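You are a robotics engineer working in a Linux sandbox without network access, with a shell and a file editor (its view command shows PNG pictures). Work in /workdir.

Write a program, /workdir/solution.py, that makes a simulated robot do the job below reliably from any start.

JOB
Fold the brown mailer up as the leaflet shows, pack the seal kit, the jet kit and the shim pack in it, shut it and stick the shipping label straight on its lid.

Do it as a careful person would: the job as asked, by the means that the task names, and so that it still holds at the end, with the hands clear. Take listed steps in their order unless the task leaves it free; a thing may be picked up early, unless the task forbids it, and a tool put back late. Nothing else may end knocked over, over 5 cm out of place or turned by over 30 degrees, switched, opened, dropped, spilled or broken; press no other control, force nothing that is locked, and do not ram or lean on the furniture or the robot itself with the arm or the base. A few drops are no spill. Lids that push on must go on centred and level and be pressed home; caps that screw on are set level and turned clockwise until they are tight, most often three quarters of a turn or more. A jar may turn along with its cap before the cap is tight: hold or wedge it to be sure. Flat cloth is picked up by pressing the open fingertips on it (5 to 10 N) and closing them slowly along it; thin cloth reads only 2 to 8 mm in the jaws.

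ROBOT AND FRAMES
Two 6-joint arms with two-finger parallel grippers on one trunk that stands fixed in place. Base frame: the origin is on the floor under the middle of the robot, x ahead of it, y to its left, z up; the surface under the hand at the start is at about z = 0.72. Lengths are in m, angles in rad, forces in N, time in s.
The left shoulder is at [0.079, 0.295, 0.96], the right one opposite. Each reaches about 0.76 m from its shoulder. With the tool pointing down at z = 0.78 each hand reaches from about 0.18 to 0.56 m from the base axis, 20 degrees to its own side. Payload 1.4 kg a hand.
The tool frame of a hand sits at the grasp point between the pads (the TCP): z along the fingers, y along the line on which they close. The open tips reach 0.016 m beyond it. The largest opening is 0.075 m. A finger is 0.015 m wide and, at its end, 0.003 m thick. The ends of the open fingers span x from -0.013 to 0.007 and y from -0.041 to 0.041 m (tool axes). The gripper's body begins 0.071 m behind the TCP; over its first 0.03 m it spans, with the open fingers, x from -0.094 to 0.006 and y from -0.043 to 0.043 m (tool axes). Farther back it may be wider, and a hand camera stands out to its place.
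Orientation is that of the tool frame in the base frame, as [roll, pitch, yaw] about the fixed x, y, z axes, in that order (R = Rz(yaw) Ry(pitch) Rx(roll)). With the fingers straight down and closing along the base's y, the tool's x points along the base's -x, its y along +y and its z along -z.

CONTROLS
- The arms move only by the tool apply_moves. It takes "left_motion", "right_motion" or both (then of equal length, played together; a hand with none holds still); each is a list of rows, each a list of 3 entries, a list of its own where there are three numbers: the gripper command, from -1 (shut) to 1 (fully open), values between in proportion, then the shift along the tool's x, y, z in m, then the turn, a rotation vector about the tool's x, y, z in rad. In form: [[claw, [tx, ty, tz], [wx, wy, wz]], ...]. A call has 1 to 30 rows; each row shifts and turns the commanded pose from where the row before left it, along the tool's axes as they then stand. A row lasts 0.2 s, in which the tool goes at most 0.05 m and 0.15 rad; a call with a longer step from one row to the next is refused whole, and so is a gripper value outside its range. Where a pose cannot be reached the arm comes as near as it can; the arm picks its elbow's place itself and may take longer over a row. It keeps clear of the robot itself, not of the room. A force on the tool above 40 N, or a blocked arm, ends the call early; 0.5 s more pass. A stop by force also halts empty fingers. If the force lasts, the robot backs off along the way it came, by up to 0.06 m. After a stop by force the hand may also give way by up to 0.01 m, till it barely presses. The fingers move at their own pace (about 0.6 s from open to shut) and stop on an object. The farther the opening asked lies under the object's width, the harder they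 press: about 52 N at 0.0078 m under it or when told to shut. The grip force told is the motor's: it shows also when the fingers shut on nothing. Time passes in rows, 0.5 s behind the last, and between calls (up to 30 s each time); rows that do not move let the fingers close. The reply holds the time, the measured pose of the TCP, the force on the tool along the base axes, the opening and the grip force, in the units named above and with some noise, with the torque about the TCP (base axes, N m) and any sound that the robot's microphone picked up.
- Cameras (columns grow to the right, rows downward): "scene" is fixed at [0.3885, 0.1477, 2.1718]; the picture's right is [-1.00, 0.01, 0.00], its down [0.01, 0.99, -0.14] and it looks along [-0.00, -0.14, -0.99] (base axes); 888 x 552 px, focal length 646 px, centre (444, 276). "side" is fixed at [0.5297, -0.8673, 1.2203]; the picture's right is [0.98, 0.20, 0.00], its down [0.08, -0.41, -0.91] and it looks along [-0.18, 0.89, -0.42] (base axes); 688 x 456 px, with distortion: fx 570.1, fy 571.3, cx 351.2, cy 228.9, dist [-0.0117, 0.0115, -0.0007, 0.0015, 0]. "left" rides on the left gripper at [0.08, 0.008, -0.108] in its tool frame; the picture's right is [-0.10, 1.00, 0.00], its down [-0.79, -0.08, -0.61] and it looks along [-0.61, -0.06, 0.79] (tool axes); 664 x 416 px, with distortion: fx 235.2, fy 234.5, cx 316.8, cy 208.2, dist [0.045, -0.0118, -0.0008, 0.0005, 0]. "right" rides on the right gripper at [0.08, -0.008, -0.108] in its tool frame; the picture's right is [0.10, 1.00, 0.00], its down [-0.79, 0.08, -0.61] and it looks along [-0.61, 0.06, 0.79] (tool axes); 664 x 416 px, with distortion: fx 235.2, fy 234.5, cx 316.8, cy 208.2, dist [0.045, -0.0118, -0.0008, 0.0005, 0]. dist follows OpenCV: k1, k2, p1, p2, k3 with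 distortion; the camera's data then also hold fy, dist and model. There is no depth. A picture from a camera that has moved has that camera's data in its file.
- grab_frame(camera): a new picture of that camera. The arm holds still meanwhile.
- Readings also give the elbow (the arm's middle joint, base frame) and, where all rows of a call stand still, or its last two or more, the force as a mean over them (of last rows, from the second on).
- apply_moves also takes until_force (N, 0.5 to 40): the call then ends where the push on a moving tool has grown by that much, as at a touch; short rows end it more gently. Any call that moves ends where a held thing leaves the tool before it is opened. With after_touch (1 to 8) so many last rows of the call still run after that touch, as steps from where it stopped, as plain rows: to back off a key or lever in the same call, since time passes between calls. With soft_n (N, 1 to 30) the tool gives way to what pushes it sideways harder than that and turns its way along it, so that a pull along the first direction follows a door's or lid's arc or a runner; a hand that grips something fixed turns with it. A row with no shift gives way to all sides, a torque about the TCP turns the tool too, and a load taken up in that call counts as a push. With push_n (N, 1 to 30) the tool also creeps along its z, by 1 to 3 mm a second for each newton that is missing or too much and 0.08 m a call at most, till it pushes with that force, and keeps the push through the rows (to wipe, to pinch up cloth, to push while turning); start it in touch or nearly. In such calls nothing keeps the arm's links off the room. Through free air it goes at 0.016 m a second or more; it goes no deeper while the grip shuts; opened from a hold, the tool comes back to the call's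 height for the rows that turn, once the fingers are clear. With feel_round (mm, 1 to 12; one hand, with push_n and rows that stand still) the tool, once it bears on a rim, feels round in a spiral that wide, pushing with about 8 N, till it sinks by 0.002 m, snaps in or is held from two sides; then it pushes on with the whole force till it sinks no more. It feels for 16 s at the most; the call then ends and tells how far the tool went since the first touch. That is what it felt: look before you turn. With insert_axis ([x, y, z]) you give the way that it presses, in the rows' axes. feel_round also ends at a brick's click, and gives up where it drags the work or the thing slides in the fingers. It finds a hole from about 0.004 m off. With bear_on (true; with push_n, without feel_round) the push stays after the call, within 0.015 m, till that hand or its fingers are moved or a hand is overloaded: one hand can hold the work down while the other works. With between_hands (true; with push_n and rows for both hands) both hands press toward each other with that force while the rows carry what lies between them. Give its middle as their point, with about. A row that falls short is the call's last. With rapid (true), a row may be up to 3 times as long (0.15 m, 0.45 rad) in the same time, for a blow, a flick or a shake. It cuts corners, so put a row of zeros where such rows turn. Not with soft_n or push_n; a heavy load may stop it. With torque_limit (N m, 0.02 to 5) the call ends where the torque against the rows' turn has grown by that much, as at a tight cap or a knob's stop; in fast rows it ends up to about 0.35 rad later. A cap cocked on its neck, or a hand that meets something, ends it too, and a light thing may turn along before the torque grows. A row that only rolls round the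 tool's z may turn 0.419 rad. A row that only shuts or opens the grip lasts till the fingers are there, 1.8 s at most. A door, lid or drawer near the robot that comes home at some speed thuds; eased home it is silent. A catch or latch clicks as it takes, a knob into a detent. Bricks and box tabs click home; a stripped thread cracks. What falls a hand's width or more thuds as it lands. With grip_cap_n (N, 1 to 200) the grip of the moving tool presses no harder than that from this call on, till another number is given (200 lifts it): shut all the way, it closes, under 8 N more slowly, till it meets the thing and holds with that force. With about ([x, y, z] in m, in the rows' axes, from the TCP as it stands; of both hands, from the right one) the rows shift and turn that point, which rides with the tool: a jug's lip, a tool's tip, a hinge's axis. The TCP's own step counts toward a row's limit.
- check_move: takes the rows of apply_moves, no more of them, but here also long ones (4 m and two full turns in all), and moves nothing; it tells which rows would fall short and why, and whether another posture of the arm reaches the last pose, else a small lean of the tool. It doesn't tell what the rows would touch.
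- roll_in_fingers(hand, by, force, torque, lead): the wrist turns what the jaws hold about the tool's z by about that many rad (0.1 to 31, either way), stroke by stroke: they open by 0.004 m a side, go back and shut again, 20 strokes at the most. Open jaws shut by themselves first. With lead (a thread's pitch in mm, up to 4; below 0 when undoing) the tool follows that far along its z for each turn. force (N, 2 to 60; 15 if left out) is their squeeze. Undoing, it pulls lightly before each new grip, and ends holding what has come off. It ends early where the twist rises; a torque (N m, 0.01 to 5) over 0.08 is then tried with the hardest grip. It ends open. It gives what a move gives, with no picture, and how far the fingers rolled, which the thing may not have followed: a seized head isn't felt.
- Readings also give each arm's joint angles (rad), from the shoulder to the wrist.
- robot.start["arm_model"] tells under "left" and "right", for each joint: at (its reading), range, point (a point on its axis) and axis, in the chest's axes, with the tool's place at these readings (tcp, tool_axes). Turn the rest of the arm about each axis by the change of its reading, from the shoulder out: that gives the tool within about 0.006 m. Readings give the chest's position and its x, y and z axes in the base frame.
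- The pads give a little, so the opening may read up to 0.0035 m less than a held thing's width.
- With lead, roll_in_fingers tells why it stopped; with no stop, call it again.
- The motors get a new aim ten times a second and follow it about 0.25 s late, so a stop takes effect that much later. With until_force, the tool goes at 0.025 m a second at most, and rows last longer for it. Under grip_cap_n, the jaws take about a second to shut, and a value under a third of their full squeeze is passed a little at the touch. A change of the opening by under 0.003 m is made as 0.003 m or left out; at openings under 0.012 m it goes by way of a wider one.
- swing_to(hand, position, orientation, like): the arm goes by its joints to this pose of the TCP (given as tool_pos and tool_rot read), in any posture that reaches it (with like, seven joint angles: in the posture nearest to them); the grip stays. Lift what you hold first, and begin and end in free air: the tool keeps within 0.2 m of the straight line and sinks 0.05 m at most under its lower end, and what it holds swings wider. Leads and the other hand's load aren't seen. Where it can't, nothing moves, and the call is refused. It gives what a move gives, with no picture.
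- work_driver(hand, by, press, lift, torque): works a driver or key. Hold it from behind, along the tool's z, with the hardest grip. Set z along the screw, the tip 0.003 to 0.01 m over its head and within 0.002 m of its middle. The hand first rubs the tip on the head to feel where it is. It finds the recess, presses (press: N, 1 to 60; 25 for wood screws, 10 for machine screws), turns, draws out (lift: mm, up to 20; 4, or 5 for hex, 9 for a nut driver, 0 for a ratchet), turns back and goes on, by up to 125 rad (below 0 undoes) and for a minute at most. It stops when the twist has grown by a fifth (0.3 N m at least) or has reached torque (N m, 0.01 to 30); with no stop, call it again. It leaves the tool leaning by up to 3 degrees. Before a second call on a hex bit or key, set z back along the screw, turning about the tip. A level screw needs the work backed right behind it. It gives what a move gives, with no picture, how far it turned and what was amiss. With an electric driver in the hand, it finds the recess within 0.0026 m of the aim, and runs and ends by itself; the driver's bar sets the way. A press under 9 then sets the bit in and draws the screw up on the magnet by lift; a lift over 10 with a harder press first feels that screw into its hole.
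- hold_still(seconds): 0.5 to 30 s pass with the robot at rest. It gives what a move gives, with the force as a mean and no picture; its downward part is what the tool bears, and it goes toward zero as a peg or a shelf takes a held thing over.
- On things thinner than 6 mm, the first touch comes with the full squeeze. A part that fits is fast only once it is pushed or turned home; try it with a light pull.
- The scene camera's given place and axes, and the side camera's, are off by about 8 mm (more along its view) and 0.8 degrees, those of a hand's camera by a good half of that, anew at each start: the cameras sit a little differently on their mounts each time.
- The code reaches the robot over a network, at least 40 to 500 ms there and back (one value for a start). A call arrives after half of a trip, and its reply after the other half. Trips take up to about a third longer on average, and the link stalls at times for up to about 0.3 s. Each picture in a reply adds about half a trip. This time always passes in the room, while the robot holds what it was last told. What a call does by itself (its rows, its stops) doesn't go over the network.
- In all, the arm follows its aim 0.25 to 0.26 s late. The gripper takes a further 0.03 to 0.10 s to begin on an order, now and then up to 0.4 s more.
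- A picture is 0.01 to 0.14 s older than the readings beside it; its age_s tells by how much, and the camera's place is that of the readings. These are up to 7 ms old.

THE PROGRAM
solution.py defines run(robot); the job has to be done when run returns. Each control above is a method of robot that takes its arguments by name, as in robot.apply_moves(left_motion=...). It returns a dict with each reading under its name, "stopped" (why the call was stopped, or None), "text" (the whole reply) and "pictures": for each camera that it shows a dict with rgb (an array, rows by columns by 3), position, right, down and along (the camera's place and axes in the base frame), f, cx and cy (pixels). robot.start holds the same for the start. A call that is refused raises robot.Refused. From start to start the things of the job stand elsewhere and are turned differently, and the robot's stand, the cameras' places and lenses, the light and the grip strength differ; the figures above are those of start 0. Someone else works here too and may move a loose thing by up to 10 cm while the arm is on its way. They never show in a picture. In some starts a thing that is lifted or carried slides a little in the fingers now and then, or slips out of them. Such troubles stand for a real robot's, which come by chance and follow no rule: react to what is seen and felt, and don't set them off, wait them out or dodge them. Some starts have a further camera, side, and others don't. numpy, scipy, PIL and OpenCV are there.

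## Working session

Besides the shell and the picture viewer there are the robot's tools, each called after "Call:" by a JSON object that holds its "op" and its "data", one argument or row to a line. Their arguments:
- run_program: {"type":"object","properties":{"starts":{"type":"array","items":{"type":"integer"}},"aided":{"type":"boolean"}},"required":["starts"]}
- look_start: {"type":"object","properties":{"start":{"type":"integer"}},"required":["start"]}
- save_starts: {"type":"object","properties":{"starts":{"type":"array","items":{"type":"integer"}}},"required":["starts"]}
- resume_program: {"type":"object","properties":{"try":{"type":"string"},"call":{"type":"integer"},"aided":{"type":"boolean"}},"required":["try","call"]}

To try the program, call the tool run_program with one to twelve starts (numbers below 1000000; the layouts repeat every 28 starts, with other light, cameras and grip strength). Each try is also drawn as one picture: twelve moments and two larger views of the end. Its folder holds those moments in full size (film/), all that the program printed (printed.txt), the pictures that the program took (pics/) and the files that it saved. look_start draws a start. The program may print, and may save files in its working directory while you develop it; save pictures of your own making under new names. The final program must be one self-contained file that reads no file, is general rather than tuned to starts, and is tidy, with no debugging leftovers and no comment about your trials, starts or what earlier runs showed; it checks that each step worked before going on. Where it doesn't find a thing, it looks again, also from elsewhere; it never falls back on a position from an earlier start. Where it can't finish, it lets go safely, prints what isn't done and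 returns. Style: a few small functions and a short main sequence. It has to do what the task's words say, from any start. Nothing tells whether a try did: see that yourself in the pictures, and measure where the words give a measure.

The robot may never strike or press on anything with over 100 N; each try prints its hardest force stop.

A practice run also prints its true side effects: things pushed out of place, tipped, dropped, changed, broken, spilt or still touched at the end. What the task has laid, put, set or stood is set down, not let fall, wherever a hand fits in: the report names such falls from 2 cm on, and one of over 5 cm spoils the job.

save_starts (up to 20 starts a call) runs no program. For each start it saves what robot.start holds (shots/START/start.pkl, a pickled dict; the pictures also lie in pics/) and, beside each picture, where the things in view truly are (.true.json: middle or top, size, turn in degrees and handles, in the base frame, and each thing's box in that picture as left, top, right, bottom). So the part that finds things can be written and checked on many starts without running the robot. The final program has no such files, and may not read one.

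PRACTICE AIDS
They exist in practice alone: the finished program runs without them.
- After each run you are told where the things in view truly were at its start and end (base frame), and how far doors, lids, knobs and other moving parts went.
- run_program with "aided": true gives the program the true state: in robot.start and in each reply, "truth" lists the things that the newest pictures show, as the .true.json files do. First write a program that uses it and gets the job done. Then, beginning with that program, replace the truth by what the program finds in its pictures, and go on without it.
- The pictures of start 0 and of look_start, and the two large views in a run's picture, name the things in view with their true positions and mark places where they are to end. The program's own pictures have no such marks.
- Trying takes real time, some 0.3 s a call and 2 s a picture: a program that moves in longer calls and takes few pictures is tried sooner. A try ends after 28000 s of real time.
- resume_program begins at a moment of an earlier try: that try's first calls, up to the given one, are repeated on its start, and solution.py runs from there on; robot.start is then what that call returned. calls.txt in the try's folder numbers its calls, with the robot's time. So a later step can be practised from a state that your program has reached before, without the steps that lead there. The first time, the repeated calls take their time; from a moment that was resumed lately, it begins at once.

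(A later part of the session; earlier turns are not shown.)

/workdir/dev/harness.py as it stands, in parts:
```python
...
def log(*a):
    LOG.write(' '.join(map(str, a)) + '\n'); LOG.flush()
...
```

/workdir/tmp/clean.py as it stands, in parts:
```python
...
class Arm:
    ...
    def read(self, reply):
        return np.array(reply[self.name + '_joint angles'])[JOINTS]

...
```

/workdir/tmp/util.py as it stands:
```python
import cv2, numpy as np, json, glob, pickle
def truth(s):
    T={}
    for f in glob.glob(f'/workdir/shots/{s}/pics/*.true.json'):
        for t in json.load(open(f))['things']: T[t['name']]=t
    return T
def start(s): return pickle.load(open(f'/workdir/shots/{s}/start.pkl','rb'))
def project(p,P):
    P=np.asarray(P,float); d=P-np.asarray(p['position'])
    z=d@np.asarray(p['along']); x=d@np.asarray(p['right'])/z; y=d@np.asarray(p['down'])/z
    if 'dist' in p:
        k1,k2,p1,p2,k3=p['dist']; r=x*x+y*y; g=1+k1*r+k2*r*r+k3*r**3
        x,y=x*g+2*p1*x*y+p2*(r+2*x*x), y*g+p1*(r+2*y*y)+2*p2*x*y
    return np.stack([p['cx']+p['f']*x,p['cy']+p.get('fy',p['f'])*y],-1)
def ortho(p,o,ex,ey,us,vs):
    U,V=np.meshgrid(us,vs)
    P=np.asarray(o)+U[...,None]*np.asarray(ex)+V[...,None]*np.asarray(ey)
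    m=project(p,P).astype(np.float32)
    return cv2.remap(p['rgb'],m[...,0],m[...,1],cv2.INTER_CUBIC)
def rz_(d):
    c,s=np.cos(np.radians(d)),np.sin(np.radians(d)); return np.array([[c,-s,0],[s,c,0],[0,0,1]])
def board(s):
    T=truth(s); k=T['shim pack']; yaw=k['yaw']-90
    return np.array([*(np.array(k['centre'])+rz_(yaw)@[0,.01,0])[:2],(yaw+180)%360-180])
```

Call:
{"op": "run_program", "data": {
  "starts": [72,75,54,60],
  "aided": true
}}

```text
start 72: the program ran to its end; ended at 93 s after 65 calls; force stops 0; side effects: post board was pushed out of place; picture: runs/109_start72/film.png
truly, at the start (base frame, m): brown mailer middle [0.309, -0.207, 0.721], turned -84.0 degrees; seal kit middle [0.447, 0.11, 0.74], turned 67.0 degrees; brown mailer inside top [0.313, -0.206, 0.723], turned -84.0 degrees; jet kit middle [0.299, 0.172, 0.74], turned 67.0 degrees; shim pack middle [0.373, 0.141, 0.74], turned 67.0 degrees; shipping label middle [0.429, -0.409, 0.795], turned -115.0 degrees; brown mailer left inner wall middle [0.285, 0.008, 0.721], turned to 0.0 degrees (shut 90.0, open 0.0); brown mailer left wall top middle [0.289, -0.03, 0.721], turned to 0.0 degrees (shut 90.0, open 0.0); brown mailer left outer wall middle [0.293, -0.069, 0.721], turned to 0.0 degrees (shut 90.0, open 0.0); brown mailer left front ear middle [0.2, -0.091, 0.721], turned to -0.0 degrees (shut 90.0, open 0.0); parts order board middle [0.377, 0.15, 0.734], turned -23.0 degrees; brown mailer left back ear middle [0.39, -0.069, 0.721], turned to 0.0 degrees (shut 90.0, open 0.0); brown mailer back wall middle [0.405, -0.196, 0.721], turned to -0.0 degrees (shut 90.0, open 0.0); brown mailer front wall middle [0.213, -0.217, 0.721], turned to 0.0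 degrees (shut 90.0, open 0.0); brown mailer right outer wall middle [0.324, -0.345, 0.721], turned to 0.0 degrees (shut 90.0, open 0.0); brown mailer right back ear middle [0.418, -0.323, 0.721], turned to 0.0 degrees (shut 90.0, open 0.0)
truly, at the end (base frame, m): brown mailer middle [0.309, -0.207, 0.721], turned -84.0 degrees; seal kit middle [0.514, 0.388, 0.74], turned 111.0 degrees; brown mailer inside top [0.313, -0.206, 0.723], turned -84.0 degrees; jet kit middle [0.364, 0.33, 0.74], turned 111.0 degrees; shim pack middle [0.439, 0.359, 0.74], turned 111.0 degrees; shipping label middle [0.429, -0.409, 0.795], turned -115.0 degrees; brown mailer back wall middle [0.405, -0.196, 0.721], turned to -0.0 degrees (shut 90.0, open 0.0); brown mailer right outer wall middle [0.324, -0.345, 0.721], turned to 0.0 degrees (shut 90.0, open 0.0); brown mailer right back ear middle [0.418, -0.323, 0.721], turned to 0.0 degrees (shut 90.0, open 0.0); brown mailer right wall top middle [0.329, -0.383, 0.721], turned to 0.0 degrees (shut 90.0, open 0.0); brown mailer front wall middle [0.213, -0.217, 0.721], turned to 0.0 degrees (shut 90.0, open 0.0); parts order board middle [0.435, 0.368, 0.734], turned 21.0 degrees; brown mailer right front ear middle [0.228, -0.344, 0.721], turned to -0.0 degrees (shut 90.0, open 0.0); label feeder middle [0.464, -0.425, 0.757], turned -115.0 degrees; brown mailer right inner wall middle [0.333, -0.421, 0.721], turned to 0.0 degrees (shut 90.0, open 0.0); brown mailer lid middle [0.5, -0.185, 0.721], turned to -0.0 degrees (shut 90.0, open 0.0)
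truly, parts that move: brown mailer left inner wall turns from 90 (shut) to 0 (open) degrees: 0 at the start, 0 to 0 on the way, 0 at the end; brown mailer left wall top turns from 90 (shut) to 0 (open) degrees: 0 at the start, 0 to 0 on the way, 0 at the end; brown mailer left outer wall turns from 90 (shut) to 0 (open) degrees: 0 at the start, 0 to 0 on the way, 0 at the end; brown mailer left front ear turns from 90 (shut) to 0 (open) degrees: -0 at the start, -0 to -0 on the way, -0 at the end; brown mailer left back ear turns from 90 (shut) to 0 (open) degrees: 0 at the start, 0 to 0 on the way, 0 at the end; brown mailer back wall turns from 90 (shut) to 0 (open) degrees: -0 at the start, -0 to -0 on the way, -0 at the end; brown mailer front wall turns from 90 (shut) to 0 (open) degrees: 0 at the start, 0 to 0 on the way, 0 at the end; brown mailer right outer wall turns from 90 (shut) to 0 (open) degrees: 0 at the start, 0 to 0 on the way, 0 at the end
done 65 92

start 75: the program ran to its end; ended at 88 s after 65 calls; force stops 0; side effects: post board was pushed out of place; picture: runs/109_start75/film.png
truly, at the start (base frame, m): brown mailer middle [0.245, -0.17, 0.721], turned -88.0 degrees; seal kit middle [0.55, 0.237, 0.74], turned 67.0 degrees; brown mailer inside top [0.249, -0.17, 0.723], turned -88.0 degrees; jet kit middle [0.403, 0.3, 0.74], turned 67.0 degrees; shim pack middle [0.476, 0.268, 0.74], turned 67.0 degrees; shipping label middle [0.47, -0.406, 0.795], turned -66.0 degrees; brown mailer back wall middle [0.342, -0.166, 0.721], turned to -0.0 degrees (shut 90.0, open 0.0); brown mailer right back ear middle [0.345, -0.294, 0.721], turned to 0.0 degrees (shut 90.0, open 0.0); brown mailer lid middle [0.437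, -0.162, 0.721], turned to -0.0 degrees (shut 90.0, open 0.0); brown mailer right lid wing middle [0.442, -0.281, 0.721], turned to 0.0 degrees (shut 90.0, open 0.0); brown mailer right outer wall middle [0.25, -0.309, 0.721], turned to 0.0 degrees (shut 90.0, open 0.0); brown mailer left back ear middle [0.335, -0.039, 0.721], turned to 0.0 degrees (shut 90.0, open 0.0); brown mailer left inner wall middle [0.236, 0.046, 0.721], turned to 0.0 degrees (shut 90.0, open 0.0); brown mailer right wall top middle [0.252, -0.348, 0.721], turned to 0.0 degrees (shut 90.0, open 0.0); parts order board middle [0.48, 0.278, 0.734], turned -23.0 degrees; brown mailer left lid wing middle [0.433, -0.044, 0.721], turned to 0.0 degrees (shut 90.0, open 0.0)
truly, at the end (base frame, m): brown mailer middle [0.245, -0.17, 0.721], turned -88.0 degrees; seal kit middle [0.56, 0.331, 0.74], turned 81.0 degrees; brown mailer inside top [0.249, -0.17, 0.723], turned -88.0 degrees; jet kit middle [0.402, 0.357, 0.74], turned 81.0 degrees; shim pack middle [0.481, 0.344, 0.74], turned 81.0 degrees; shipping label middle [0.47, -0.406, 0.795], turned -66.0 degrees; brown mailer right back ear middle [0.345, -0.294, 0.721], turned to 0.0 degrees (shut 90.0, open 0.0); brown mailer back wall middle [0.342, -0.166, 0.721], turned to -0.0 degrees (shut 90.0, open 0.0); brown mailer right outer wall middle [0.25, -0.309, 0.721], turned to 0.0 degrees (shut 90.0, open 0.0); brown mailer right lid wing middle [0.442, -0.281, 0.721], turned to 0.0 degrees (shut 90.0, open 0.0); brown mailer right wall top middle [0.252, -0.348, 0.721], turned to 0.0 degrees (shut 90.0, open 0.0); brown mailer lid middle [0.437, -0.162, 0.721], turned to -0.0 degrees (shut 90.0, open 0.0); brown mailer right inner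 wall middle [0.253, -0.386, 0.721], turned to 0.0 degrees (shut 90.0, open 0.0); parts order board middle [0.483, 0.354, 0.734], turned -9.0 degrees; label feeder middle [0.505, -0.391, 0.757], turned -66.0 degrees; brown mailer right front ear middle [0.154, -0.301, 0.721], turned to -0.0 degrees (shut 90.0, open 0.0)
truly, parts that move: brown mailer back wall turns from 90 (shut) to 0 (open) degrees: -0 at the start, -0 to -0 on the way, -0 at the end; brown mailer right back ear turns from 90 (shut) to 0 (open) degrees: 0 at the start, 0 to 0 on the way, 0 at the end; brown mailer lid turns from 90 (shut) to 0 (open) degrees: -0 at the start, -0 to -0 on the way, -0 at the end; brown mailer right lid wing turns from 90 (shut) to 0 (open) degrees: 0 at the start, 0 to 0 on the way, 0 at the end; brown mailer right outer wall turns from 90 (shut) to 0 (open) degrees: 0 at the start, 0 to 0 on the way, 0 at the end; brown mailer left back ear turns from 90 (shut) to 0 (open) degrees: 0 at the start, 0 to 0 on the way, 0 at the end; brown mailer left inner wall turns from 90 (shut) to 0 (open) degrees: 0 at the start, 0 to 0 on the way, 0 at the end; brown mailer right wall top turns from 90 (shut) to 0 (open) degrees: 0 at the start, 0 to 0 on the way, 0 at the end
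done 65 87

start 54: the program ran to its end; ended at 71 s after 56 calls; force stops 0; side effects: post board was pushed out of place; picture: runs/109_start54/film.png
truly, at the start (base frame, m): brown mailer middle [0.27, -0.157, 0.721], turned -80.0 degrees; seal kit middle [0.546, 0.216, 0.74], turned 40.0 degrees; brown mailer inside top [0.274, -0.156, 0.723], turned -80.0 degrees; jet kit middle [0.443, 0.338, 0.74], turned 40.0 degrees; shim pack middle [0.495, 0.277, 0.74], turned 40.0 degrees; shipping label middle [0.478, -0.471, 0.795], turned -68.0 degrees; brown mailer left inner wall middle [0.231, 0.056, 0.721], turned to 0.0 degrees (shut 90.0, open 0.0); brown mailer left back ear middle [0.341, -0.014, 0.721], turned to 0.0 degrees (shut 90.0, open 0.0); brown mailer left wall top middle [0.238, 0.018, 0.721], turned to 0.0 degrees (shut 90.0, open 0.0); brown mailer left outer wall middle [0.245, -0.02, 0.721], turned to 0.0 degrees (shut 90.0, open 0.0); brown mailer back wall middle [0.366, -0.139, 0.721], turned to -0.0 degrees (shut 90.0, open 0.0); brown mailer left lid wing middle [0.438, -0.005, 0.721], turned to 0.0 degrees (shut 90.0, open 0.0); brown mailer front wall middle [0.175, -0.174, 0.721], turned to 0.0 degrees (shut 90.0, open 0.0); brown mailer right outer wall middle [0.296, -0.293, 0.721], turned to 0.0 degrees (shut 90.0, open 0.0); brown mailer right back ear middle [0.388, -0.265, 0.721], turned to 0.0 degrees (shut 90.0, open 0.0); brown mailer lid middle [0.459, -0.122, 0.721], turned to -0.0 degrees (shut 90.0, open 0.0)
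truly, at the end (base frame, m): brown mailer middle [0.27, -0.157, 0.721], turned -80.0 degrees; seal kit middle [0.558, 0.323, 0.74], turned 69.0 degrees; brown mailer inside top [0.274, -0.156, 0.723], turned -80.0 degrees; jet kit middle [0.408, 0.38, 0.74], turned 69.0 degrees; shim pack middle [0.483, 0.352, 0.74], turned 69.0 degrees; shipping label middle [0.478, -0.471, 0.795], turned -68.0 degrees; brown mailer right back ear middle [0.388, -0.265, 0.721], turned to 0.0 degrees (shut 90.0, open 0.0); brown mailer right outer wall middle [0.296, -0.293, 0.721], turned to 0.0 degrees (shut 90.0, open 0.0); brown mailer right wall top middle [0.303, -0.332, 0.721], turned to 0.0 degrees (shut 90.0, open 0.0); brown mailer right inner wall middle [0.31, -0.369, 0.721], turned to 0.0 degrees (shut 90.0, open 0.0); brown mailer back wall middle [0.366, -0.139, 0.721], turned to -0.0 degrees (shut 90.0, open 0.0); brown mailer right lid wing middle [0.481, -0.238, 0.721], turned to 0.0 degrees (shut 90.0, open 0.0); brown mailer right front ear middle [0.199, -0.3, 0.721], turned to -0.0 degrees (shut 90.0, open 0.0); parts order board middle [0.486, 0.361, 0.734], turned -21.0 degrees; brown mailer lid middle [0.459, -0.122, 0.721], turned to -0.0 degrees (shut 90.0, open 0.0); brown mailer front wall middle [0.175, -0.174, 0.721], turned to 0.0 degrees (shut 90.0, open 0.0)
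truly, parts that move: brown mailer left inner wall turns from 90 (shut) to 0 (open) degrees: 0 at the start, 0 to 0 on the way, 0 at the end; brown mailer left back ear turns from 90 (shut) to 0 (open) degrees: 0 at the start, 0 to 0 on the way, 0 at the end; brown mailer left wall top turns from 90 (shut) to 0 (open) degrees: 0 at the start, 0 to 0 on the way, 0 at the end; brown mailer left outer wall turns from 90 (shut) to 0 (open) degrees: 0 at the start, 0 to 0 on the way, 0 at the end; brown mailer back wall turns from 90 (shut) to 0 (open) degrees: -0 at the start, -0 to -0 on the way, -0 at the end; brown mailer left lid wing turns from 90 (shut) to 0 (open) degrees: 0 at the start, 0 to 0 on the way, 0 at the end; brown mailer front wall turns from 90 (shut) to 0 (open) degrees: 0 at the start, 0 to 0 on the way, 0 at the end; brown mailer right outer wall turns from 90 (shut) to 0 (open) degrees: 0 at the start, 0 to 0 on the way, 0 at the end
done 56 70

start 60: the program ran to its end; ended at 94 s after 73 calls; force stops 0; side effects: post board was pushed out of place; picture: runs/109_start60/film.png
truly, at the start (base frame, m): brown mailer middle [0.396, -0.194, 0.721], turned -73.0 degrees; seal kit middle [0.586, 0.313, 0.74], turned -169.0 degrees; brown mailer inside top [0.4, -0.193, 0.723], turned -73.0 degrees; jet kit middle [0.618, 0.156, 0.74], turned -169.0 degrees; shim pack middle [0.602, 0.235, 0.74], turned -169.0 degrees; shipping label middle [0.556, -0.417, 0.795], turned -73.0 degrees; brown mailer front wall middle [0.304, -0.223, 0.721], turned to 0.0 degrees (shut 90.0, open 0.0); brown mailer left front ear middle [0.267, -0.101, 0.721], turned to -0.0 degrees (shut 90.0, open 0.0); brown mailer right front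 ear middle [0.343, -0.344, 0.721], turned to -0.0 degrees (shut 90.0, open 0.0); brown mailer left outer wall middle [0.355, -0.061, 0.721], turned to 0.0 degrees (shut 90.0, open 0.0); brown mailer back wall middle [0.489, -0.165, 0.721], turned to -0.0 degrees (shut 90.0, open 0.0); brown mailer right outer wall middle [0.438, -0.327, 0.721], turned to 0.0 degrees (shut 90.0, open 0.0); brown mailer left wall top middle [0.343, -0.024, 0.721], turned to 0.0 degrees (shut 90.0, open 0.0); brown mailer left back ear middle [0.449, -0.044, 0.721], turned to 0.0 degrees (shut 90.0, open 0.0); brown mailer right wall top middle [0.45, -0.364, 0.721], turned to 0.0 degrees (shut 90.0, open 0.0); brown mailer right back ear middle [0.526, -0.287, 0.721], turned to 0.0 degrees (shut 90.0, open 0.0)
truly, at the end (base frame, m): brown mailer middle [0.396, -0.194, 0.721], turned -73.0 degrees; seal kit middle [0.39, 0.422, 0.74], turned -125.0 degrees; brown mailer inside top [0.4, -0.193, 0.723], turned -73.0 degrees; jet kit middle [0.522, 0.331, 0.74], turned -125.0 degrees; shim pack middle [0.456, 0.377, 0.74], turned -125.0 degrees; shipping label middle [0.556, -0.417, 0.795], turned -73.0 degrees; brown mailer front wall middle [0.304, -0.223, 0.721], turned to 0.0 degrees (shut 90.0, open 0.0); brown mailer right front ear middle [0.343, -0.344, 0.721], turned to -0.0 degrees (shut 90.0, open 0.0); brown mailer right outer wall middle [0.438, -0.327, 0.721], turned to 0.0 degrees (shut 90.0, open 0.0); brown mailer left front ear middle [0.267, -0.101, 0.721], turned to -0.0 degrees (shut 90.0, open 0.0); parts order board middle [0.45, 0.368, 0.734], turned 145.0 degrees; brown mailer right wall top middle [0.45, -0.364, 0.721], turned to 0.0 degrees (shut 90.0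, open 0.0); brown mailer back wall middle [0.489, -0.165, 0.721], turned to -0.0 degrees (shut 90.0, open 0.0); brown mailer left outer wall middle [0.355, -0.061, 0.721], turned to 0.0 degrees (shut 90.0, open 0.0); brown mailer right inner wall middle [0.461, -0.4, 0.721], turned to 0.0 degrees (shut 90.0, open 0.0); brown mailer right back ear middle [0.526, -0.287, 0.721], turned to 0.0 degrees (shut 90.0, open 0.0)
truly, parts that move: brown mailer front wall turns from 90 (shut) to 0 (open) degrees: 0 at the start, 0 to 0 on the way, 0 at the end; brown mailer left front ear turns from 90 (shut) to 0 (open) degrees: -0 at the start, -0 to -0 on the way, -0 at the end; brown mailer right front ear turns from 90 (shut) to 0 (open) degrees: -0 at the start, -0 to -0 on the way, -0 at the end; brown mailer left outer wall turns from 90 (shut) to 0 (open) degrees: 0 at the start, 0 to 0 on the way, 0 at the end; brown mailer back wall turns from 90 (shut) to 0 (open) degrees: -0 at the start, -0 to -0 on the way, -0 at the end; brown mailer right outer wall turns from 90 (shut) to 0 (open) degrees: 0 at the start, 0 to 0 on the way, 0 at the end; brown mailer left wall top turns from 90 (shut) to 0 (open) degrees: 0 at the start, 0 to 0 on the way, 0 at the end; brown mailer left back ear turns from 90 (shut) to 0 (open) degrees: 0 at the start, 0 to 0 on the way, 0 at the end
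done 73 93
```

```bash
cd /workdir; for s in 72 75 54 60; do echo "-- $s"; grep -E "^HT|SURVEY" runs/109_start$s/log.txt | cut -c1-130; done
```

```text
-- 72
   SURVEY pic13 label 412,-407/-26 err -17,2/-1 z0.075 T0 board 361,152/-23 err -16,2/0 z0.014 T0
HT 0 0.26 -1 pic15 labe -18,2/1 boar -16,1/-0 seal -16,0/0 jet  -15,1/0 shim -16,0/-2
HT 0 0.26 1 pic16 labe -14,1/-1 boar -15,3/0 seal -15,2/0 jet  -14,4/2 shim -14,4/4
HT 0 0.22 -1 pic18 labe - boar -22,3/1 seal -24,4/-1 jet  -20,2/-1 shim -23,4/-1
HT 0 0.22 1 pic19 labe -17,-1/3 boar -27,-23/1 seal -29,-23/1 jet  -21,-22/-1 shim -23,-21/-2
HT 0 0.33 -1 pic21 labe - boar - seal -19,1/-1 jet  - shim -18,1/0
HT 0 0.33 1 pic22 labe -13,1/-1 boar - seal -17,-1/0 jet  -15,-2/0 shim -16,-2/-2
HT gauge -18,2
   SURVEY pic27 board 421,368/20 err -14,0/-1 z0.014 T0
HT 1 0.26 -1 pic32 labe -16,4/1 boar -14,1/0 seal -14,0/0 jet  -14,2/0 shim -15,0/-1
HT 1 0.26 1 pic33 labe -15,1/1 boar -15,6/0 seal -12,7/1 jet  -15,6/-3 shim -15,4/-1
HT 1 0.22 -1 pic35 labe - boar -21,2/2 seal -20,-2/-2 jet  -20,0/-1 shim -22,-1/-2
HT 1 0.22 1 pic36 labe -17,-1/3 boar - seal -34,-46/6 jet  -15,-66/34 shim -29,-39/-1
HT 1 0.33 -1 pic38 labe - boar -16,-1/-1 seal -14,-2/-2 jet  -16,0/0 shim -16,-1/-1
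HT 1 0.33 1 pic39 labe -13,1/-1 boar - seal -20,-8/1 jet  -19,-5/-3 shim -20,-6/4
HT gauge -18,2
-- 75
   SURVEY pic13 label 453,-407/22 err -17,-1/-2 z0.075 T0 board 470,273/-23 err -10,-5/-0 z0.014 T0
HT 0 0.26 -1 pic15 labe -21,2/-4 boar -10,-5/-1 seal -14,-5/2 jet  -10,-4/-1 shim -11,-5/-2
HT 0 0.26 1 pic16 labe -14,-2/-2 boar -10,-2/-1 seal -10,-2/-2 jet  -8,0/2 shim -10,-1/3
HT 0 0.22 -1 pic18 labe - boar - seal - jet  -14,-6/-1 shim -18,-4/2
HT 0 0.22 1 pic19 labe -19,-1/-4 boar -23,-23/-3 seal -28,-26/-1 jet  -19,-20/0 shim -21,-21/-5
HT 0 0.33 -1 pic21 labe - boar -13,-7/-2 seal -12,-9/-2 jet  -11,-5/-2 shim -12,-6/-2
HT 0 0.33 1 pic22 labe -15,-2/0 boar -14,-10/-1 seal -16,-9/0 jet  -11,-6/-1 shim -12,-7/-3
HT gauge -14,-1
   SURVEY pic27 board 474,349/-10 err -9,-5/-1 z0.014 T0
HT 1 0.26 -1 pic32 labe -20,3/-4 boar -10,-5/-1 seal -10,-7/3 jet  -9,-4/-2 shim -10,-5/-3
HT 1 0.26 1 pic33 labe -14,-1/0 boar -10,-1/-0 seal -8,-1/3 jet  -9,1/-1 shim -10,-2/0
HT 1 0.22 -1 pic35 labe - boar -13,-8/-1 seal - jet  -13,-8/-3 shim -15,-8/-3
HT 1 0.22 1 pic36 labe -19,-2/-2 boar - seal -25,-31/0 jet  - shim -29,-28/9
HT 1 0.33 -1 pic38 labe - boar -10,-7/-1 seal -9,-8/0 jet  -10,-5/-2 shim -10,-7/0
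HT 1 0.33 1 pic39 labe -15,-1/-2 boar -15,-10/-1 seal -16,-10/-1 jet  -12,-8/1 shim -12,-8/0
HT gauge -16,-1
-- 54
   SURVEY pic12 label 458,-470/20 err -20,1/-2 z0.075 T0 board 490,280/-51 err -13,-4/-1 z0.014 T0
HT 0 0.26 -1 pic14 labe - boar -14,-3/-1 seal -18,3/-4 jet  -12,-1/0 shim -14,-2/1
HT 0 0.26 1 pic15 labe - boar -14,-2/-0 seal -13,-1/-1 jet  -12,0/0 shim -12,0/-2
HT 0 0.22 -1 pic17 labe - boar -20,-4/-1 seal -33,0/19 jet  -18,-2/0 shim -32,-6/10
HT 0 0.22 1 pic18 labe -17,2/-2 boar -28,-26/-2 seal -28,-30/3 jet  -21,-32/0 shim -24,-29/1
HT 0 0.33 -1 pic20 labe - boar -15,-3/-1 seal -16,-3/0 jet  -12,-2/0 shim -15,-3/1
HT 0 0.33 1 pic21 labe -17,0/0 boar -19,-8/-0 seal -17,-7/-1 jet  -14,-9/0 shim -17,-7/-3
HT gauge -16,1
   SURVEY pic23 board 473,358/-22 err -13,-3/-1 z0.014 T0
HT 1 0.26 -1 pic28 labe - boar -13,-4/-2 seal -14,-6/1 jet  -11,-4/0 shim -13,-4/-1
HT 1 0.26 1 pic29 labe - boar -14,0/-1 seal -14,0/0 jet  -12,1/0 shim -13,0/2
HT 1 0.22 -1 pic31 labe - boar -16,-4/-1 seal - jet  -17,-3/0 shim -19,-3/1
HT 1 0.22 1 pic32 labe -17,2/-2 boar - seal -39,-35/9 jet  - shim -25,-34/-5
HT 1 0.33 -1 pic34 labe - boar -13,-4/-1 seal -14,-5/-1 jet  -12,-3/-3 shim -13,-5/1
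HT 1 0.33 1 pic35 labe -16,0/-2 boar -17,-9/0 seal -19,-9/1 jet  -15,-9/0 shim -16,-8/-4
HT gauge -17,1
-- 60
   SURVEY pic23 label 565,-415/17 err 9,2/0 z0.075 T0 board 602,232/101 err 10,-1/0 z0.014 T0
HT 0 0.26 -1 pic25 labe 9,4/0 boar - seal 15,4/1 jet  13,-11/12 shim -
HT 0 0.26 1 pic26 labe 7,5/0 boar - seal 14,8/-1 jet  - shim 8,3/2
HT 0 0.22 -1 pic28 labe - boar - seal - jet  -5,8/3 shim -
HT 0 0.22 1 pic29 labe 9,1/3 boar - seal - jet  -3,-16/-2 shim -1,-13/-1
HT 0 0.33 -1 pic31 labe -2,14/0 boar - seal - jet  5,2/1 shim 8,1/0
HT 0 0.33 1 pic32 labe 10,2/3 boar 8,-0/1 seal 11,4/-1 jet  6,-1/0 shim 8,-1/0
HT gauge 10,2
   SURVEY pic34 board 460,368/145 err 10,0/0 z0.014 T0
HT 1 0.26 -1 pic39 labe 7,3/0 boar 13,3/0 seal 14,5/-1 jet  11,1/1 shim 12,3/5
HT 1 0.26 1 pic40 labe 8,4/0 boar 10,6/0 seal 14,14/1 jet  9,4/1 shim 10,3/1
HT 1 0.22 -1 pic42 labe - boar 5,0/0 seal 5,0/1 jet  - shim 4,0/1
HT 1 0.22 1 pic43 labe 9,1/3 boar - seal - jet  - shim 7,-11/-2
HT 1 0.33 -1 pic45 labe -2,15/0 boar 10,2/0 seal 11,3/5 jet  8,1/-3 shim 9,1/1
HT 1 0.33 1 pic46 labe 10,2/3 boar 9,1/0 seal 11,8/0 jet  8,1/0 shim 9,2/0
HT gauge 10,2
```

```bash
cd /workdir; for s in 56 58 60 61 63 66 69 71 73 74 75; do echo "-- $s"; grep -E "!!|raise|REFUSED|check " runs/108_start$s/log.txt | grep -v "heard: click" | cut -c1-190 | head -8; python - <<E
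import re
t=open('runs/108_start$s/log.txt').read().split('==== ')[1:]
print('   looks',' '.join(f"{x.split()[0]}:{x.count('LOOK')+x.count('SURVEY')}" for x in t[:-1]), 'latch calls', [x.count('latch_side') for x in t[9:11]])
E
done
```

```text
-- 56
144 !! act/straddle:1012 stopped in row 9 (left hand): the held thing left the tool; the commanded pose is now the  
224 !! act/latch_side:1264 stopped in row 6 (left hand): the held thing left the tool; the commanded pose is now the  
232 !! act/latch_side:1266 stopped in row 3 (left hand): the held thing left the tool; the commanded pose is now the  
   looks 0:1 1:2 2:2 3:4 4:4 5:1 6:4 7:2 8:1 9:2 10:2 11:2 12:7 13:2 14:1 15:1 16:1 17:1 18:2 latch calls [22, 8]
-- 58
248 !! act/roll_side:1246 stopped in row 3 (left hand): the held thing left the tool; the commanded pose is now the  
254 !! act/latch_side:1264 stopped in row 6 (left hand): the held thing left the tool; the commanded pose is now the  
259 !! act/latch_side:1264 stopped in row 6 (left hand): the held thing left the tool; the commanded pose is now the  
297 !! act/latch_side:1266 stopped in row 1 (right hand): the held thing left the tool; the commanded pose is now the 
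   looks 0:1 1:2 2:3 3:4 4:4 5:1 6:4 7:2 8:4 9:2 10:2 11:2 12:7 13:2 14:1 15:1 16:1 17:1 18:2 latch calls [16, 9]
-- 60
194 !! act/press:978 stopped in row 20 (right hand): the force on the tool passed its limit at 40 N (the readin 
242 !! act/roll_side:1246 stopped in row 3 (left hand): the held thing left the tool; the commanded pose is now the  
266 !! act/latch_side:1264 stopped in row 4 (left hand): the held thing left the tool; the commanded pose is now the  
   looks 0:1 1:2 2:3 3:4 4:4 5:1 6:4 7:3 8:2 9:2 10:2 11:2 12:7 13:3 14:1 15:1 16:1 17:1 18:2 latch calls [25, 10]
-- 61
211 !! act/roll_side:1248 stopped in row 1 (left hand): the held thing left the tool; the commanded pose is now the  
216 !! act/latch_side:1264 stopped in row 7 (left hand): the held thing left the tool; the commanded pose is now the  
271 !! act/latch_side:1264 stopped in row 7 (right hand): the held thing left the tool; the commanded pose is now the 
276 !! act/latch_side:1264 stopped in row 5 (right hand): the held thing left the tool; the commanded pose is now the 
   looks 0:1 1:1 2:2 3:4 4:4 5:1 6:4 7:2 8:1 9:2 10:2 11:2 12:7 13:2 14:1 15:1 16:1 17:1 18:0 latch calls [17, 26]
-- 63
236 !! act/latch_side:1264 stopped in row 6 (left hand): the held thing left the tool; the commanded pose is now the  
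   raise the shim pack is not where it was fetch_kit/confirmed:851
   looks 0:1 1:2 2:3 3:4 4:4 5:1 6:4 7:2 8:2 9:2 10:2 11:2 12:9 13:2 14:1 15:1 16:1 17:1 18:2 latch calls [11, 6]
-- 66
296 !! act/latch_side:1264 stopped in row 7 (right hand): the held thing left the tool; the commanded pose is now the 
   looks 0:1 1:2 2:4 3:4 4:4 5:1 6:6 7:2 8:1 9:2 10:2 11:2 12:7 13:2 14:1 15:1 16:1 17:1 18:2 latch calls [6, 21]
-- 69
175 !! act/overfold_front_wall:1155  the left forearm leant on something, up to 4 N
   looks 0:1 1:2 2:2 3:4 4:4 5:1 6:4 7:2 8:2 9:2 10:2 11:2 12:7 13:2 14:1 15:1 16:1 17:1 18:2 latch calls [8, 10]
-- 71
224 !! act/latch_side:1264 stopped in row 7 (left hand): the held thing left the tool; the commanded pose is now the  
231 !! act/latch_side:1264 stopped in row 6 (left hand): the held thing left the tool; the commanded pose is now the  
242 !! act/latch_side:1264 stopped in row 7 (left hand): the held thing left the tool; the commanded pose is now the  
   raise the board is not where it was slide_board/confirmed:851
   looks 0:1 1:2 2:2 3:4 4:4 5:1 6:5 7:2 8:1 9:2 10:2 11:2 12:7 13:2 14:1 15:1 16:1 17:1 18:3 latch calls [21, 12]
-- 73
238 !! act/latch_side:1264 stopped in row 7 (left hand): the held thing left the tool; the commanded pose is now the  
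245 !! act/latch_side:1264 stopped in row 8 (left hand): the held thing left the tool; the commanded pose is now the  
255 !! act/latch_side:1266 stopped in row 8 (left hand): the held thing left the tool; the commanded pose is now the  
427 check peel_label/can:665 right hand would fall short: row 9, 10, 11, 12, 13 (row 9: the arm would meet the robot's body; short by 0.025 m and 0.0 rad; another posture of the a
   looks 0:1 1:2 2:2 3:4 4:4 5:1 6:5 7:2 8:2 9:2 10:2 11:2 12:7 13:2 14:1 15:1 16:1 17:1 18:2 latch calls [21, 12]
-- 74
228 !! act/latch_side:1264 stopped in row 7 (left hand): the held thing left the tool; the commanded pose is now the  
   looks 0:1 1:2 2:3 3:4 4:4 5:1 6:4 7:2 8:1 9:2 10:2 11:2 12:7 13:2 14:1 15:1 16:1 17:1 18:2 latch calls [11, 6]
-- 75
154 !! act/straddle:1012 stopped in row 9 (right hand): the held thing left the tool; the commanded pose is now the 
   looks 0:1 1:2 2:3 3:4 4:4 5:1 6:4 7:2 8:1 9:2 10:2 11:2 12:7 13:2 14:1 15:1 16:1 17:1 18:2 latch calls [6, 12]
```

```bash
cd /workdir; dev/lg 108_start60 7 7 | cut -c1-230 | head -30; grep -E "^194 " runs/108_start60/log.txt | cut -c1-500; echo; dev/lg 108_start69 6 6 | tail -18 | cut -c1-200
```

```text
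==== 7 fold the front ears call 181 sim 388 real 1004
185 396s press:978 L -154,1,5 e1,1,2 F1,2,13 w30 M1,-10,1/-0
186 401s act:1187 R 121,-86,54 e-1,-2,3 F-0,0,2 w75 M1,-10,1/-0
187 404s act:1188 R 139,-49,55 e4,-1,3 F3,-2,3 w2 M1,-14,2/-1 rfe=25
188 410s act:1193 R 53,-56,55 e-10,-2,2 F-4,-0,1 w2 M1,-14,2/-1 F=87 rfe=165
189 415s act:1194 R 98,-32,119 e1,-2,-2 F0,0,-1 w30 M1,-14,1/-1 rfe=91
   LOOK#17 pic67 339,-39/-90.0 moved -4,-1/-1.2 err 10,0/0.0 rfe 91>80(91) F 88>87(87?)
194 !! press:978 stopped in row 20 (right hand): the force on the tool passed its limit at 40 N (the readin 
196 UPSET press:978 stopped in row 20 (right hand): the forc M0,-10,2/-0
   LOOK#18 pic70 337,-50/-89.6 moved -1,-11/0.4 err 9,-1/-0.6 lfe -38>-37(-37) F 87>87(87?)
205 448s press:978 R 155,-2,4 e0,-2,1 F0,0,14 w30 M-1,-9,1/1
206 454s act:1187 L -122,-86,52 e1,-0,2 F0,0,1 w75 M-1,-9,1/1
207 456s act:1188 L -137,-49,53 e-3,-1,0 F-1,-2,-0 w2 M-1,-13,3/2/T1 lfe=24
208 463s act:1193 L -56,-54,52 e7,0,-0 F3,1,-1 w2 M-1,-12,2/1 lfe=165
209 467s act:1194 L -98,-31,119 e-2,-0,-2 F-1,1,-3 w30 M-1,-12,1/1 lfe=91
   LOOK#19 pic73 335,-47/-88.8 moved -3,3/0.8 err 10,2/0.2 lfe 91>75(91) F 87>87(87?)
==== 8 square the blank again call 210 sim 472 real 1193
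194 !! act/press:978 stopped in row 20 (right hand): the force on the tool passed its limit at 40 N (the readin 

157 329s straddle:1012 L -41,-64,27 e-1,-11,1 F-0,-3,19 w63 M-3,18,1/-0 F=63
158 330s straddle:1014 L -40,-68,35 e0,-15,9 F3,5,1 w75 M-3,18,1/-0 F=29
159 333s straddle:1017 L -41,-81,61 e-1,-1,-3 F2,2,0 w75 M-3,18,1/-0
   LOOK#13 pic56 433,37/-92.7 moved 19,-3/-1.1 err 1,-5/-0.7 F 26>29(29?) rfe -2>-1(0) lfe -1>-0(0)
164 342s overfold_front_wall:1136 L -30,-99,24 e-0,-2,-0 F-0,-1,1 w50 M-5,-2,1/1
165 345s overfold_front_wall:1138 L -29,-93,46 e1,-2,-3 F-1,1,3 w2 M-3,-9,6/-0/T4 F=53
166 347s overfold_front_wall:1144 L -31,-70,50 e-1,-9,-7 F-2,-5,2 w2 M-3,-10,4/-0/T2 F=88
167 349s overfold_front_wall:1146 L -11,-156,53 e-2,-7,-4 F1,2,1 w2 M14,-93,5/1/T3
168 352s overfold_front_wall:1149 L -31,-26,37 e-1,-1,-7 F-2,-4,4 w2 M-3,8,1/-0 F=130
   LOOK#14 pic58 347,18/-93.5 moved 9,-4/-0.9 err 1,-7/-0.5
172 359s press:978 R 118,36,4 e1,0,1 F-0,1,18 w75 M-7,-2,1/1
173 361s overfold_front_wall:1153 L -34,-20,27 e-4,-6,-8 F-2,-9,6 w20 M-7,-1,1/1 rfe=-4 F=137 lfe=-4
174 363s overfold_front_wall:1154 L -34,-11,28 e-4,-8,-7 F2,0,11 w33 M-7,-1,1/1 rfe=-13 F=142 lfe=-13
175 !! overfold_front_wall:1155  the left forearm leant on something, up to 4 N
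175 367s overfold_front_wall:1155 L -30,-51,56 e-0,-2,-2 F2,4,-2 w32 M-7,-1,2/1 rfe=-36 F=88 lfe=-36
176 369s overfold_front_wall:1157 L -30,-66,125 e-0,-5,-5 F-0,1,-2 w50 M-7,-1,2/1
   LOOK#15 pic61 349,21/-93.7 moved 2,3/-0.2 err 2,-4/-0.7 F 88>87(87?) rfe -40>-36(-36) lfe -40>-34(-36)
==== 7 fold the front ears call 177 sim 374 real 927
```

```bash
cd /workdir; dev/lg 108_start60 13 13 | cut -c1-150 | head -40; cat dev/mockall; wc -l dev/mock*.py
```

```text
==== 13 fold the wings call 372 sim 819 real 2234
376 826s take_tuck:1444 L -14,61,239 e-2,-0,3 F-3,-7,5 w2 M1,-9,2/0
377 828s act:1471 R 140,104,146 e-0,0,4 F1,6,-0 w53 M1,-9,1/0
378 831s act:1472 R 91,38,144 e-4,-4,2 F2,5,-1 w53 M1,-9,2/0 rw=94
379 833s act:1473 R 65,51,147 e1,5,5 F3,-2,0 w45 M1,-9,2/0 rw=135
380 836s act:1474 R 64,50,142 e4,-4,-0 F1,-3,0 w20 M0,-11,2/-1 rw=151
382 845s act:1477 R 64,50,142 e4,-4,0 F1,-2,2 w20 M0,-11,2/0
383 848s act:1478 R 171,34,195 e1,-2,-0 F-1,-4,0 w75 M0,-11,1/0 rw=87
384 852s leave_tuck:1451 L -202,-0,240 e-2,-0,0 F-1,6,1 w50 M1,-11,1/0
   LOOK#31 pic116 410,-1/-92.4 moved -2,0/-0.2 err 10,1/-0.4 rw 87>87(87) LID 0>3(1?)
389 861s take_tuck:1444 R 15,52,235 e3,-1,-0 F1,4,10 w2 M0,-9,1/0 LID=3
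390 863s act:1471 L -141,105,146 e-1,1,4 F-2,2,1 w53 M0,-9,1/0
391 866s act:1472 L -91,40,144 e4,-2,2 F-3,4,-0 w53 M0,-9,1/0 lw=94
392 868s act:1473 L -64,51,148 e-0,5,6 F-2,-3,-0 w45 M0,-9,1/0 lw=134
393 870s act:1474 L -63,50,144 e-3,-4,2 F-1,-2,0 w20 M1,-10,1/0 B=91 lw=151
395 880s act:1477 L -63,50,144 e-3,-4,2 F-1,-1,1 w20 M1,-10,1/0
396 883s act:1478 L -172,34,194 e-2,-2,-1 F2,-7,-2 w75 M1,-10,1/0 lw=90
397 886s leave_tuck:1451 R 202,1,238 e2,1,-2 F0,3,2 w50 M1,-10,1/0
   LOOK#32 pic119 409,-1/-92.3 moved -1,-0/0.1 err 9,1/-0.3 lw 87>77(90) LID 3>4(1?)
402 895s take_tuck:1444 R 16,50,235 e4,1,-0 F2,-4,6 w2 M0,-9,1/0
403 898s act:1471 L -140,105,149 e0,1,7 F-1,1,2 w53 M0,-9,1/0
404 901s act:1472 L -85,39,147 e9,-2,5 F-1,1,-0 w53 M0,-9,1/0 lw=100
405 903s act:1473 L -62,53,149 e2,6,7 F-1,-4,-1 w45 M0,-9,1/0 lw=139
406 905s act:1474 L -62,50,144 e-2,-4,2 F-1,-2,0 w20 M1,-9,1/0 lw=154
408 915s act:1477 L -62,51,145 e-2,-3,3 F-2,-2,1 w20 M1,-9,1/0
409 918s act:1478 L -171,35,198 e-1,-2,3 F3,-4,-2 w74 M1,-9,1/0 lw=91
410 921s leave_tuck:1451 R 201,1,241 e1,1,1 F-0,4,1 w50 M1,-9,1/0
   LOOK#33 pic122 409,-1/-92.4 moved -0,0/-0.0 err 9,1/-0.4 lw 87>84(91) LID 4>5(1?)
==== 14 crease the tuck flap call 411 sim 923 real 2629
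#!/bin/bash
cd /workdir; (python dev/mock2.py "*range(14)" $@ > tmp/m1.txt & python dev/mock2.py "*range(14,28)" $@ > tmp/m2.txt; wait); cat tmp/m1.txt tmp/m2.txt | awk '/^start/{s=$2; t=t" "s $3; next}{print s, $0}END{print t}' | cut -c1-400 | sort -k2,2n -k3,3 -s
   54 dev/mock.py
  185 dev/mock2.py
  239 total
```

```bash
cd /workdir; cat dev/mock2.py | cut -c1-220 | sed -n 1,125p; grep -h "leant\|leaned" runs/10*/log.txt | cut -c1-120 | sort | uniq -c
```

```text
"""dry run of src/*.py with ideal perception: reach and clearances.  usage: mock2.py starts [first step] [flags]"""
import sys, os, glob, traceback, io, contextlib, collections
sys.path[:0]=['/workdir/tmp','/workdir/dev']
os.environ['OMP_NUM_THREADS']='1'; os.environ['OPENBLAS_NUM_THREADS']='1'
import numpy as np, cv2
import util
X0F=[(0,1),(0,1),(0,0),(0,0),(0,0),(0,0),(1,0),(2,0),(2,0),(2,0),(3,0),(4,0)]
X=np.load('/workdir/tmp/caps.npy')
def caps(arm,q,w):
    p,Rt,P,A=arm.chain(q); c5=p+Rt@[-.044,0,-.1663]
    F5=np.c_[A[4],np.cross(A[5],A[4]),A[5]]; F4=np.c_[A[4],A[3],np.cross(A[4],A[3])]
    e=(P[3]-P[2]); e-=A[3]*(e@A[3]); e/=np.linalg.norm(e); F3=np.c_[e,A[3],np.cross(e,A[3])]
    e=(P[2]-P[1]); e-=A[3]*(e@A[3]); e/=np.linalg.norm(e); F2=np.c_[e,A[3],np.cross(e,A[3])]
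    ce=P[2]+A[3]*((P[3]-P[2])@A[3]); Fr=[(Rt,p),(F5,c5),(F4,c5),(F3,P[3]),(F2,ce)]
    a=[];b=[];r=[]
    for (f,m),v in zip(X0F,X):
        R,p=Fr[f]
        for s in((1,-1) if m else (1,)):
            o=np.array([0,w/2*m,0]); k=np.array([1,s,1]); a.append(p+R@((v[:3]+o)*k)); b.append(p+R@((v[3:6]+o)*k)); r.append(v[6])
    return np.array(a),np.array(b),np.array(r)
def segd(a,b):
    p,d1=a[0][:,None],(a[1]-a[0])[:,None]; q,d2=b[0][None],(b[1]-b[0])[None]; r=p-q
    A=(d1*d1).sum(-1); E=(d2*d2).sum(-1); F=(d2*r).sum(-1); C=(d1*r).sum(-1); B=(d1*d2).sum(-1)
    s=np.clip((B*F-C*E)/(A*E-B*B+1e-12),0,1); t=np.clip((B*s+F)/E,0,1); s=np.clip((B*t-C)/A,0,1)
    return np.linalg.norm(r+s[...,None]*d1-t[...,None]*d2,axis=-1)-a[2][:,None]-b[2][None]
def slab(c):
    t=np.linspace(0,1,9)[:,None,None]; P=c[0]+(c[1]-c[0])*t; dx=P[...,0]-.15; dz=P[...,2]-.82
    return (np.where((dx<0)&(dz<0),np.maximum(dx,dz),np.hypot(np.maximum(dx,0),np.maximum(dz,0))).min(0)-c[2])[:-1]
def box(x,y,h,d=.012):
    g=[np.linspace(a,b,max(2,int((b-a)/d)+1)) for a,b in(x,y,h)]; P=np.stack(np.meshgrid(*g),-1).reshape(-1,3)
    return P[np.any([(P[:,i]==g[i][0])|(P[:,i]==g[i][-1]) for i in range(3)],0)]*[1,1,-1]
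RIG={'body':np.r_[box((-.094,.006),(-.043,.043),(.087,.11)),box((-.075,-.015),(-.03,.03),(.11,.16))],'cam':np.r_[box((.068,.098),(-.022,.022),(.122,.152)),box((-.01,.07),(-.01,.01),(.135,.15))]}
_H={}
def hand(w):
    w=round(w,3)
    if w not in _H:
        o={'tip':[],'fing':[]}
        for h in np.arange(0,.086,.005):
            t=np.interp(h,[0,.025,.07],[.003,.007,.023]); x0=np.interp(h,[0,.055,.072,.085],[-.008,-.062,-.105,-.105])
            for x in np.linspace(x0,.004,int((.004-x0)/.008)+2):
                for y in(w/2,min(w/2+t,.046)): o['tip' if h<.026 else 'fing']+=[(x,y,-h),(x,-y,-h)]
        _H[w]={**{k:np.array(v) for k,v in o.items()},**RIG}
    return _H[w]
def cloud(arm,q,w):
    p,R=arm.tip(q); out={k:p+P@R.T for k,P in hand(w).items()}
    A,B,r=caps(arm,q+arm.offset,w); out['wrist']=np.concatenate([A[8:13]+(B[8:13]-A[8:13])*t for t in np.linspace(0,1,7)])
    return out
def pdist(P,R,t,O):
    Q=(P-t)@R; O=O[:,:2]; E=np.roll(O,-1,0)-O
    D=Q[:,None,:2]-O[None]; s=np.clip((D*E).sum(-1)/(E*E).sum(-1),0,1); d=np.linalg.norm(D-s[...,None]*E,axis=-1).min(1)
    c=E[:,0]*D[...,1]-E[:,1]*D[...,0]; ins=(c>=0).all(1)|(c<=0).all(1)
    return np.hypot(np.where(ins,0,d),Q[:,2])-.00135
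ab=lambda n:''.join(w[0] for w in n.split()) if ' ' in n else n
class Any(float):
    __lt__=lambda s,o:True
    __gt__=lambda s,o:o<.0065
    def __sub__(s,o): return 0
    def __add__(s,o): return .02
LINES=[f'{os.path.basename(f)[0]}{i+1}' for f in sorted(glob.glob('/workdir/src/*.py')) for i,_ in enumerate(open(f))]
def mock(n,card=False,show=None,hook=None,setup=False):
    g={'__name__':'sol'}; exec(compile(''.join(open(f).read() for f in sorted(glob.glob('/workdir/src/*.py'))),'sol','exec'),g)
    st=util.start(n); T=util.truth(n); rz,place=g['rz'],g['place']; warn=collections.OrderedDict(); cur=['']
    lab=T['shipping label']; W={'board':util.board(n),'label':np.array([*lab['centre'][:2],(lab['yaw']+180)%180-90])}
    rel={k:np.array([*(rz(-W['board'][2])@(np.array([*T[k]['centre'][:2],0])-[*W['board'][:2],0]))[:2],T[k]['yaw']-W['board'][2]]) for k in g['KITS']}
    packed={}
    class Robot:
        class Refused(Exception): pass
        start=st; t=0; n=0; pics=0
        def rep(m):
            r=dict(st,stopped=None,text='')
            for a in bot.arms.values(): r[a.name+'_joint angles']=np.insert(a.q,2,0)
            return r
        def apply_moves(m,**k):
            m.t+=.2*len(k.get('left_motion') or k.get('right_motion'))+.8; m.n+=1
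            for h in('left','right'):
                for row in k.get(h+'_motion') or []: assert np.linalg.norm(row[1])<=.05 and np.linalg.norm(row[2])<=.15 and -1<=row[0]<=1,row
            return m.rep()
        def swing_to(m,**k): return m.rep()
        def check_move(m,**k): m.n+=1; return m.rep()
        def grab_frame(m,camera): m.t+=.4; m.pics+=1; return st
        def hold_still(m,seconds): m.t+=seconds; return m.rep()
    robot=Robot(); Bot=g['Bot']; bot=Bot(robot); realview=bot.view(); V=g['View']
    Bot.width=lambda b,s:Any(b.arms[s].gap)
    def view(b,s=None): robot.grab_frame(''); return realview
    Bot.view=view
    m=T['brown mailer']; pose0=np.array([*m['centre'][:2],m['yaw']])
    g['search']=lambda *a,**k:(pose0,1); g['mount_shift']=lambda v:np.zeros(3); g['fit']=lambda v,state,*a:(state,[99]); g['track']=lambda v,state,*a:state
    def board(): 
        if 'board' in bot.things: W['board']=bot.things['board']
        return W['board']
    g['find_board']=g['board_under_kits']=lambda *a:board()
    def kitpose(k):
        if k in packed: return np.array([*place((packed[k],0,0),bot.pose)[:2],bot.pose[2]+90])
        return np.array([*place((*rel[k][:2],0),board())[:2],(rel[k][2]+board()[2]+90)%180-90])
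    g['find_kit']=lambda v,k,*a:kitpose(k)
    g['find_label']=lambda v,near,span,swing,ground=None,*a:W['label'] if ground is None else np.array(near)
    def wrapf(name,after):
        f=g[name]
        def h(*a,**k):
            r=f(*a,**k); after(*a,**k); return r
        g[name]=h
    wrapf('stow_kit',lambda b,kit,d:packed.update({kit:g['SLOTS'][kit]}))
    def pushed(b,s,hinge,out,*a):
        d=rz(b.state['yaw'])@out*-.008; b.state['x']+=d[0]; b.state['y']+=d[1]
    wrapf('straddle',pushed)
    def note(key,val):
        k=(cur[0],key); warn[k]=min(warn.get(k,(999,)),val)
    def where():
        fs=[f for f in traceback.extract_stack() if f.filename=='sol' and f.name not in('go','play','move','run','until','<lambda>','<listcomp>','<genexpr>')]
        return f'{fs[-1].name}:{LINES[fs[-1].lineno-1]}' if fs else '-'
    def watch(plans):
        n=max(map(len,plans.values())); wh=where(); gaps={s:a.gap for s,a in bot.arms.items()}
        o,M=g['frame'](bot.pose); F=g['panel_frames'](bot.state)
        obst={'feeder':(W['label'],(-.022,.097),(-.06,.06),.075),'board':(board(),(-.12,.12),(-.065,.065),.028)}
        for i in range(n):
            row={s:plans[s][min(i,len(plans[s])-1)] if s in plans else (a.q,a.told,a.gap) for s,a in bot.arms.items()}
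            c={s:caps(a,row[s][1],gaps[s]) for s,a in bot.arms.items()}; D=segd(c[1],c[-1])
            if D.min()<.012: note((wh,'arms'),(round(D.min()*1000),f'{i}/{n}',*map(int,np.unravel_index(D.argmin(),D.shape))))
            for s in plans:
                if i>=len(plans[s]): continue
                D=slab(c[s])
                if D.min()<.034: note((wh,'slab'),(round(D.min()*1000),s,f'{i}/{n}',int(D.argmin())))
                if i%2 and i<len(plans[s])-1: continue
                C=cloud(bot.arms[s],row[s][0],max(row[s][2],.003))
                for k,P in C.items():
      1 175 !! act/overfold_front_wall:1155  the left forearm leant on something, up to 4 N
      1 180 !! act/overfold_front_wall:1154  the right forearm leant on something, up to 9 N
```

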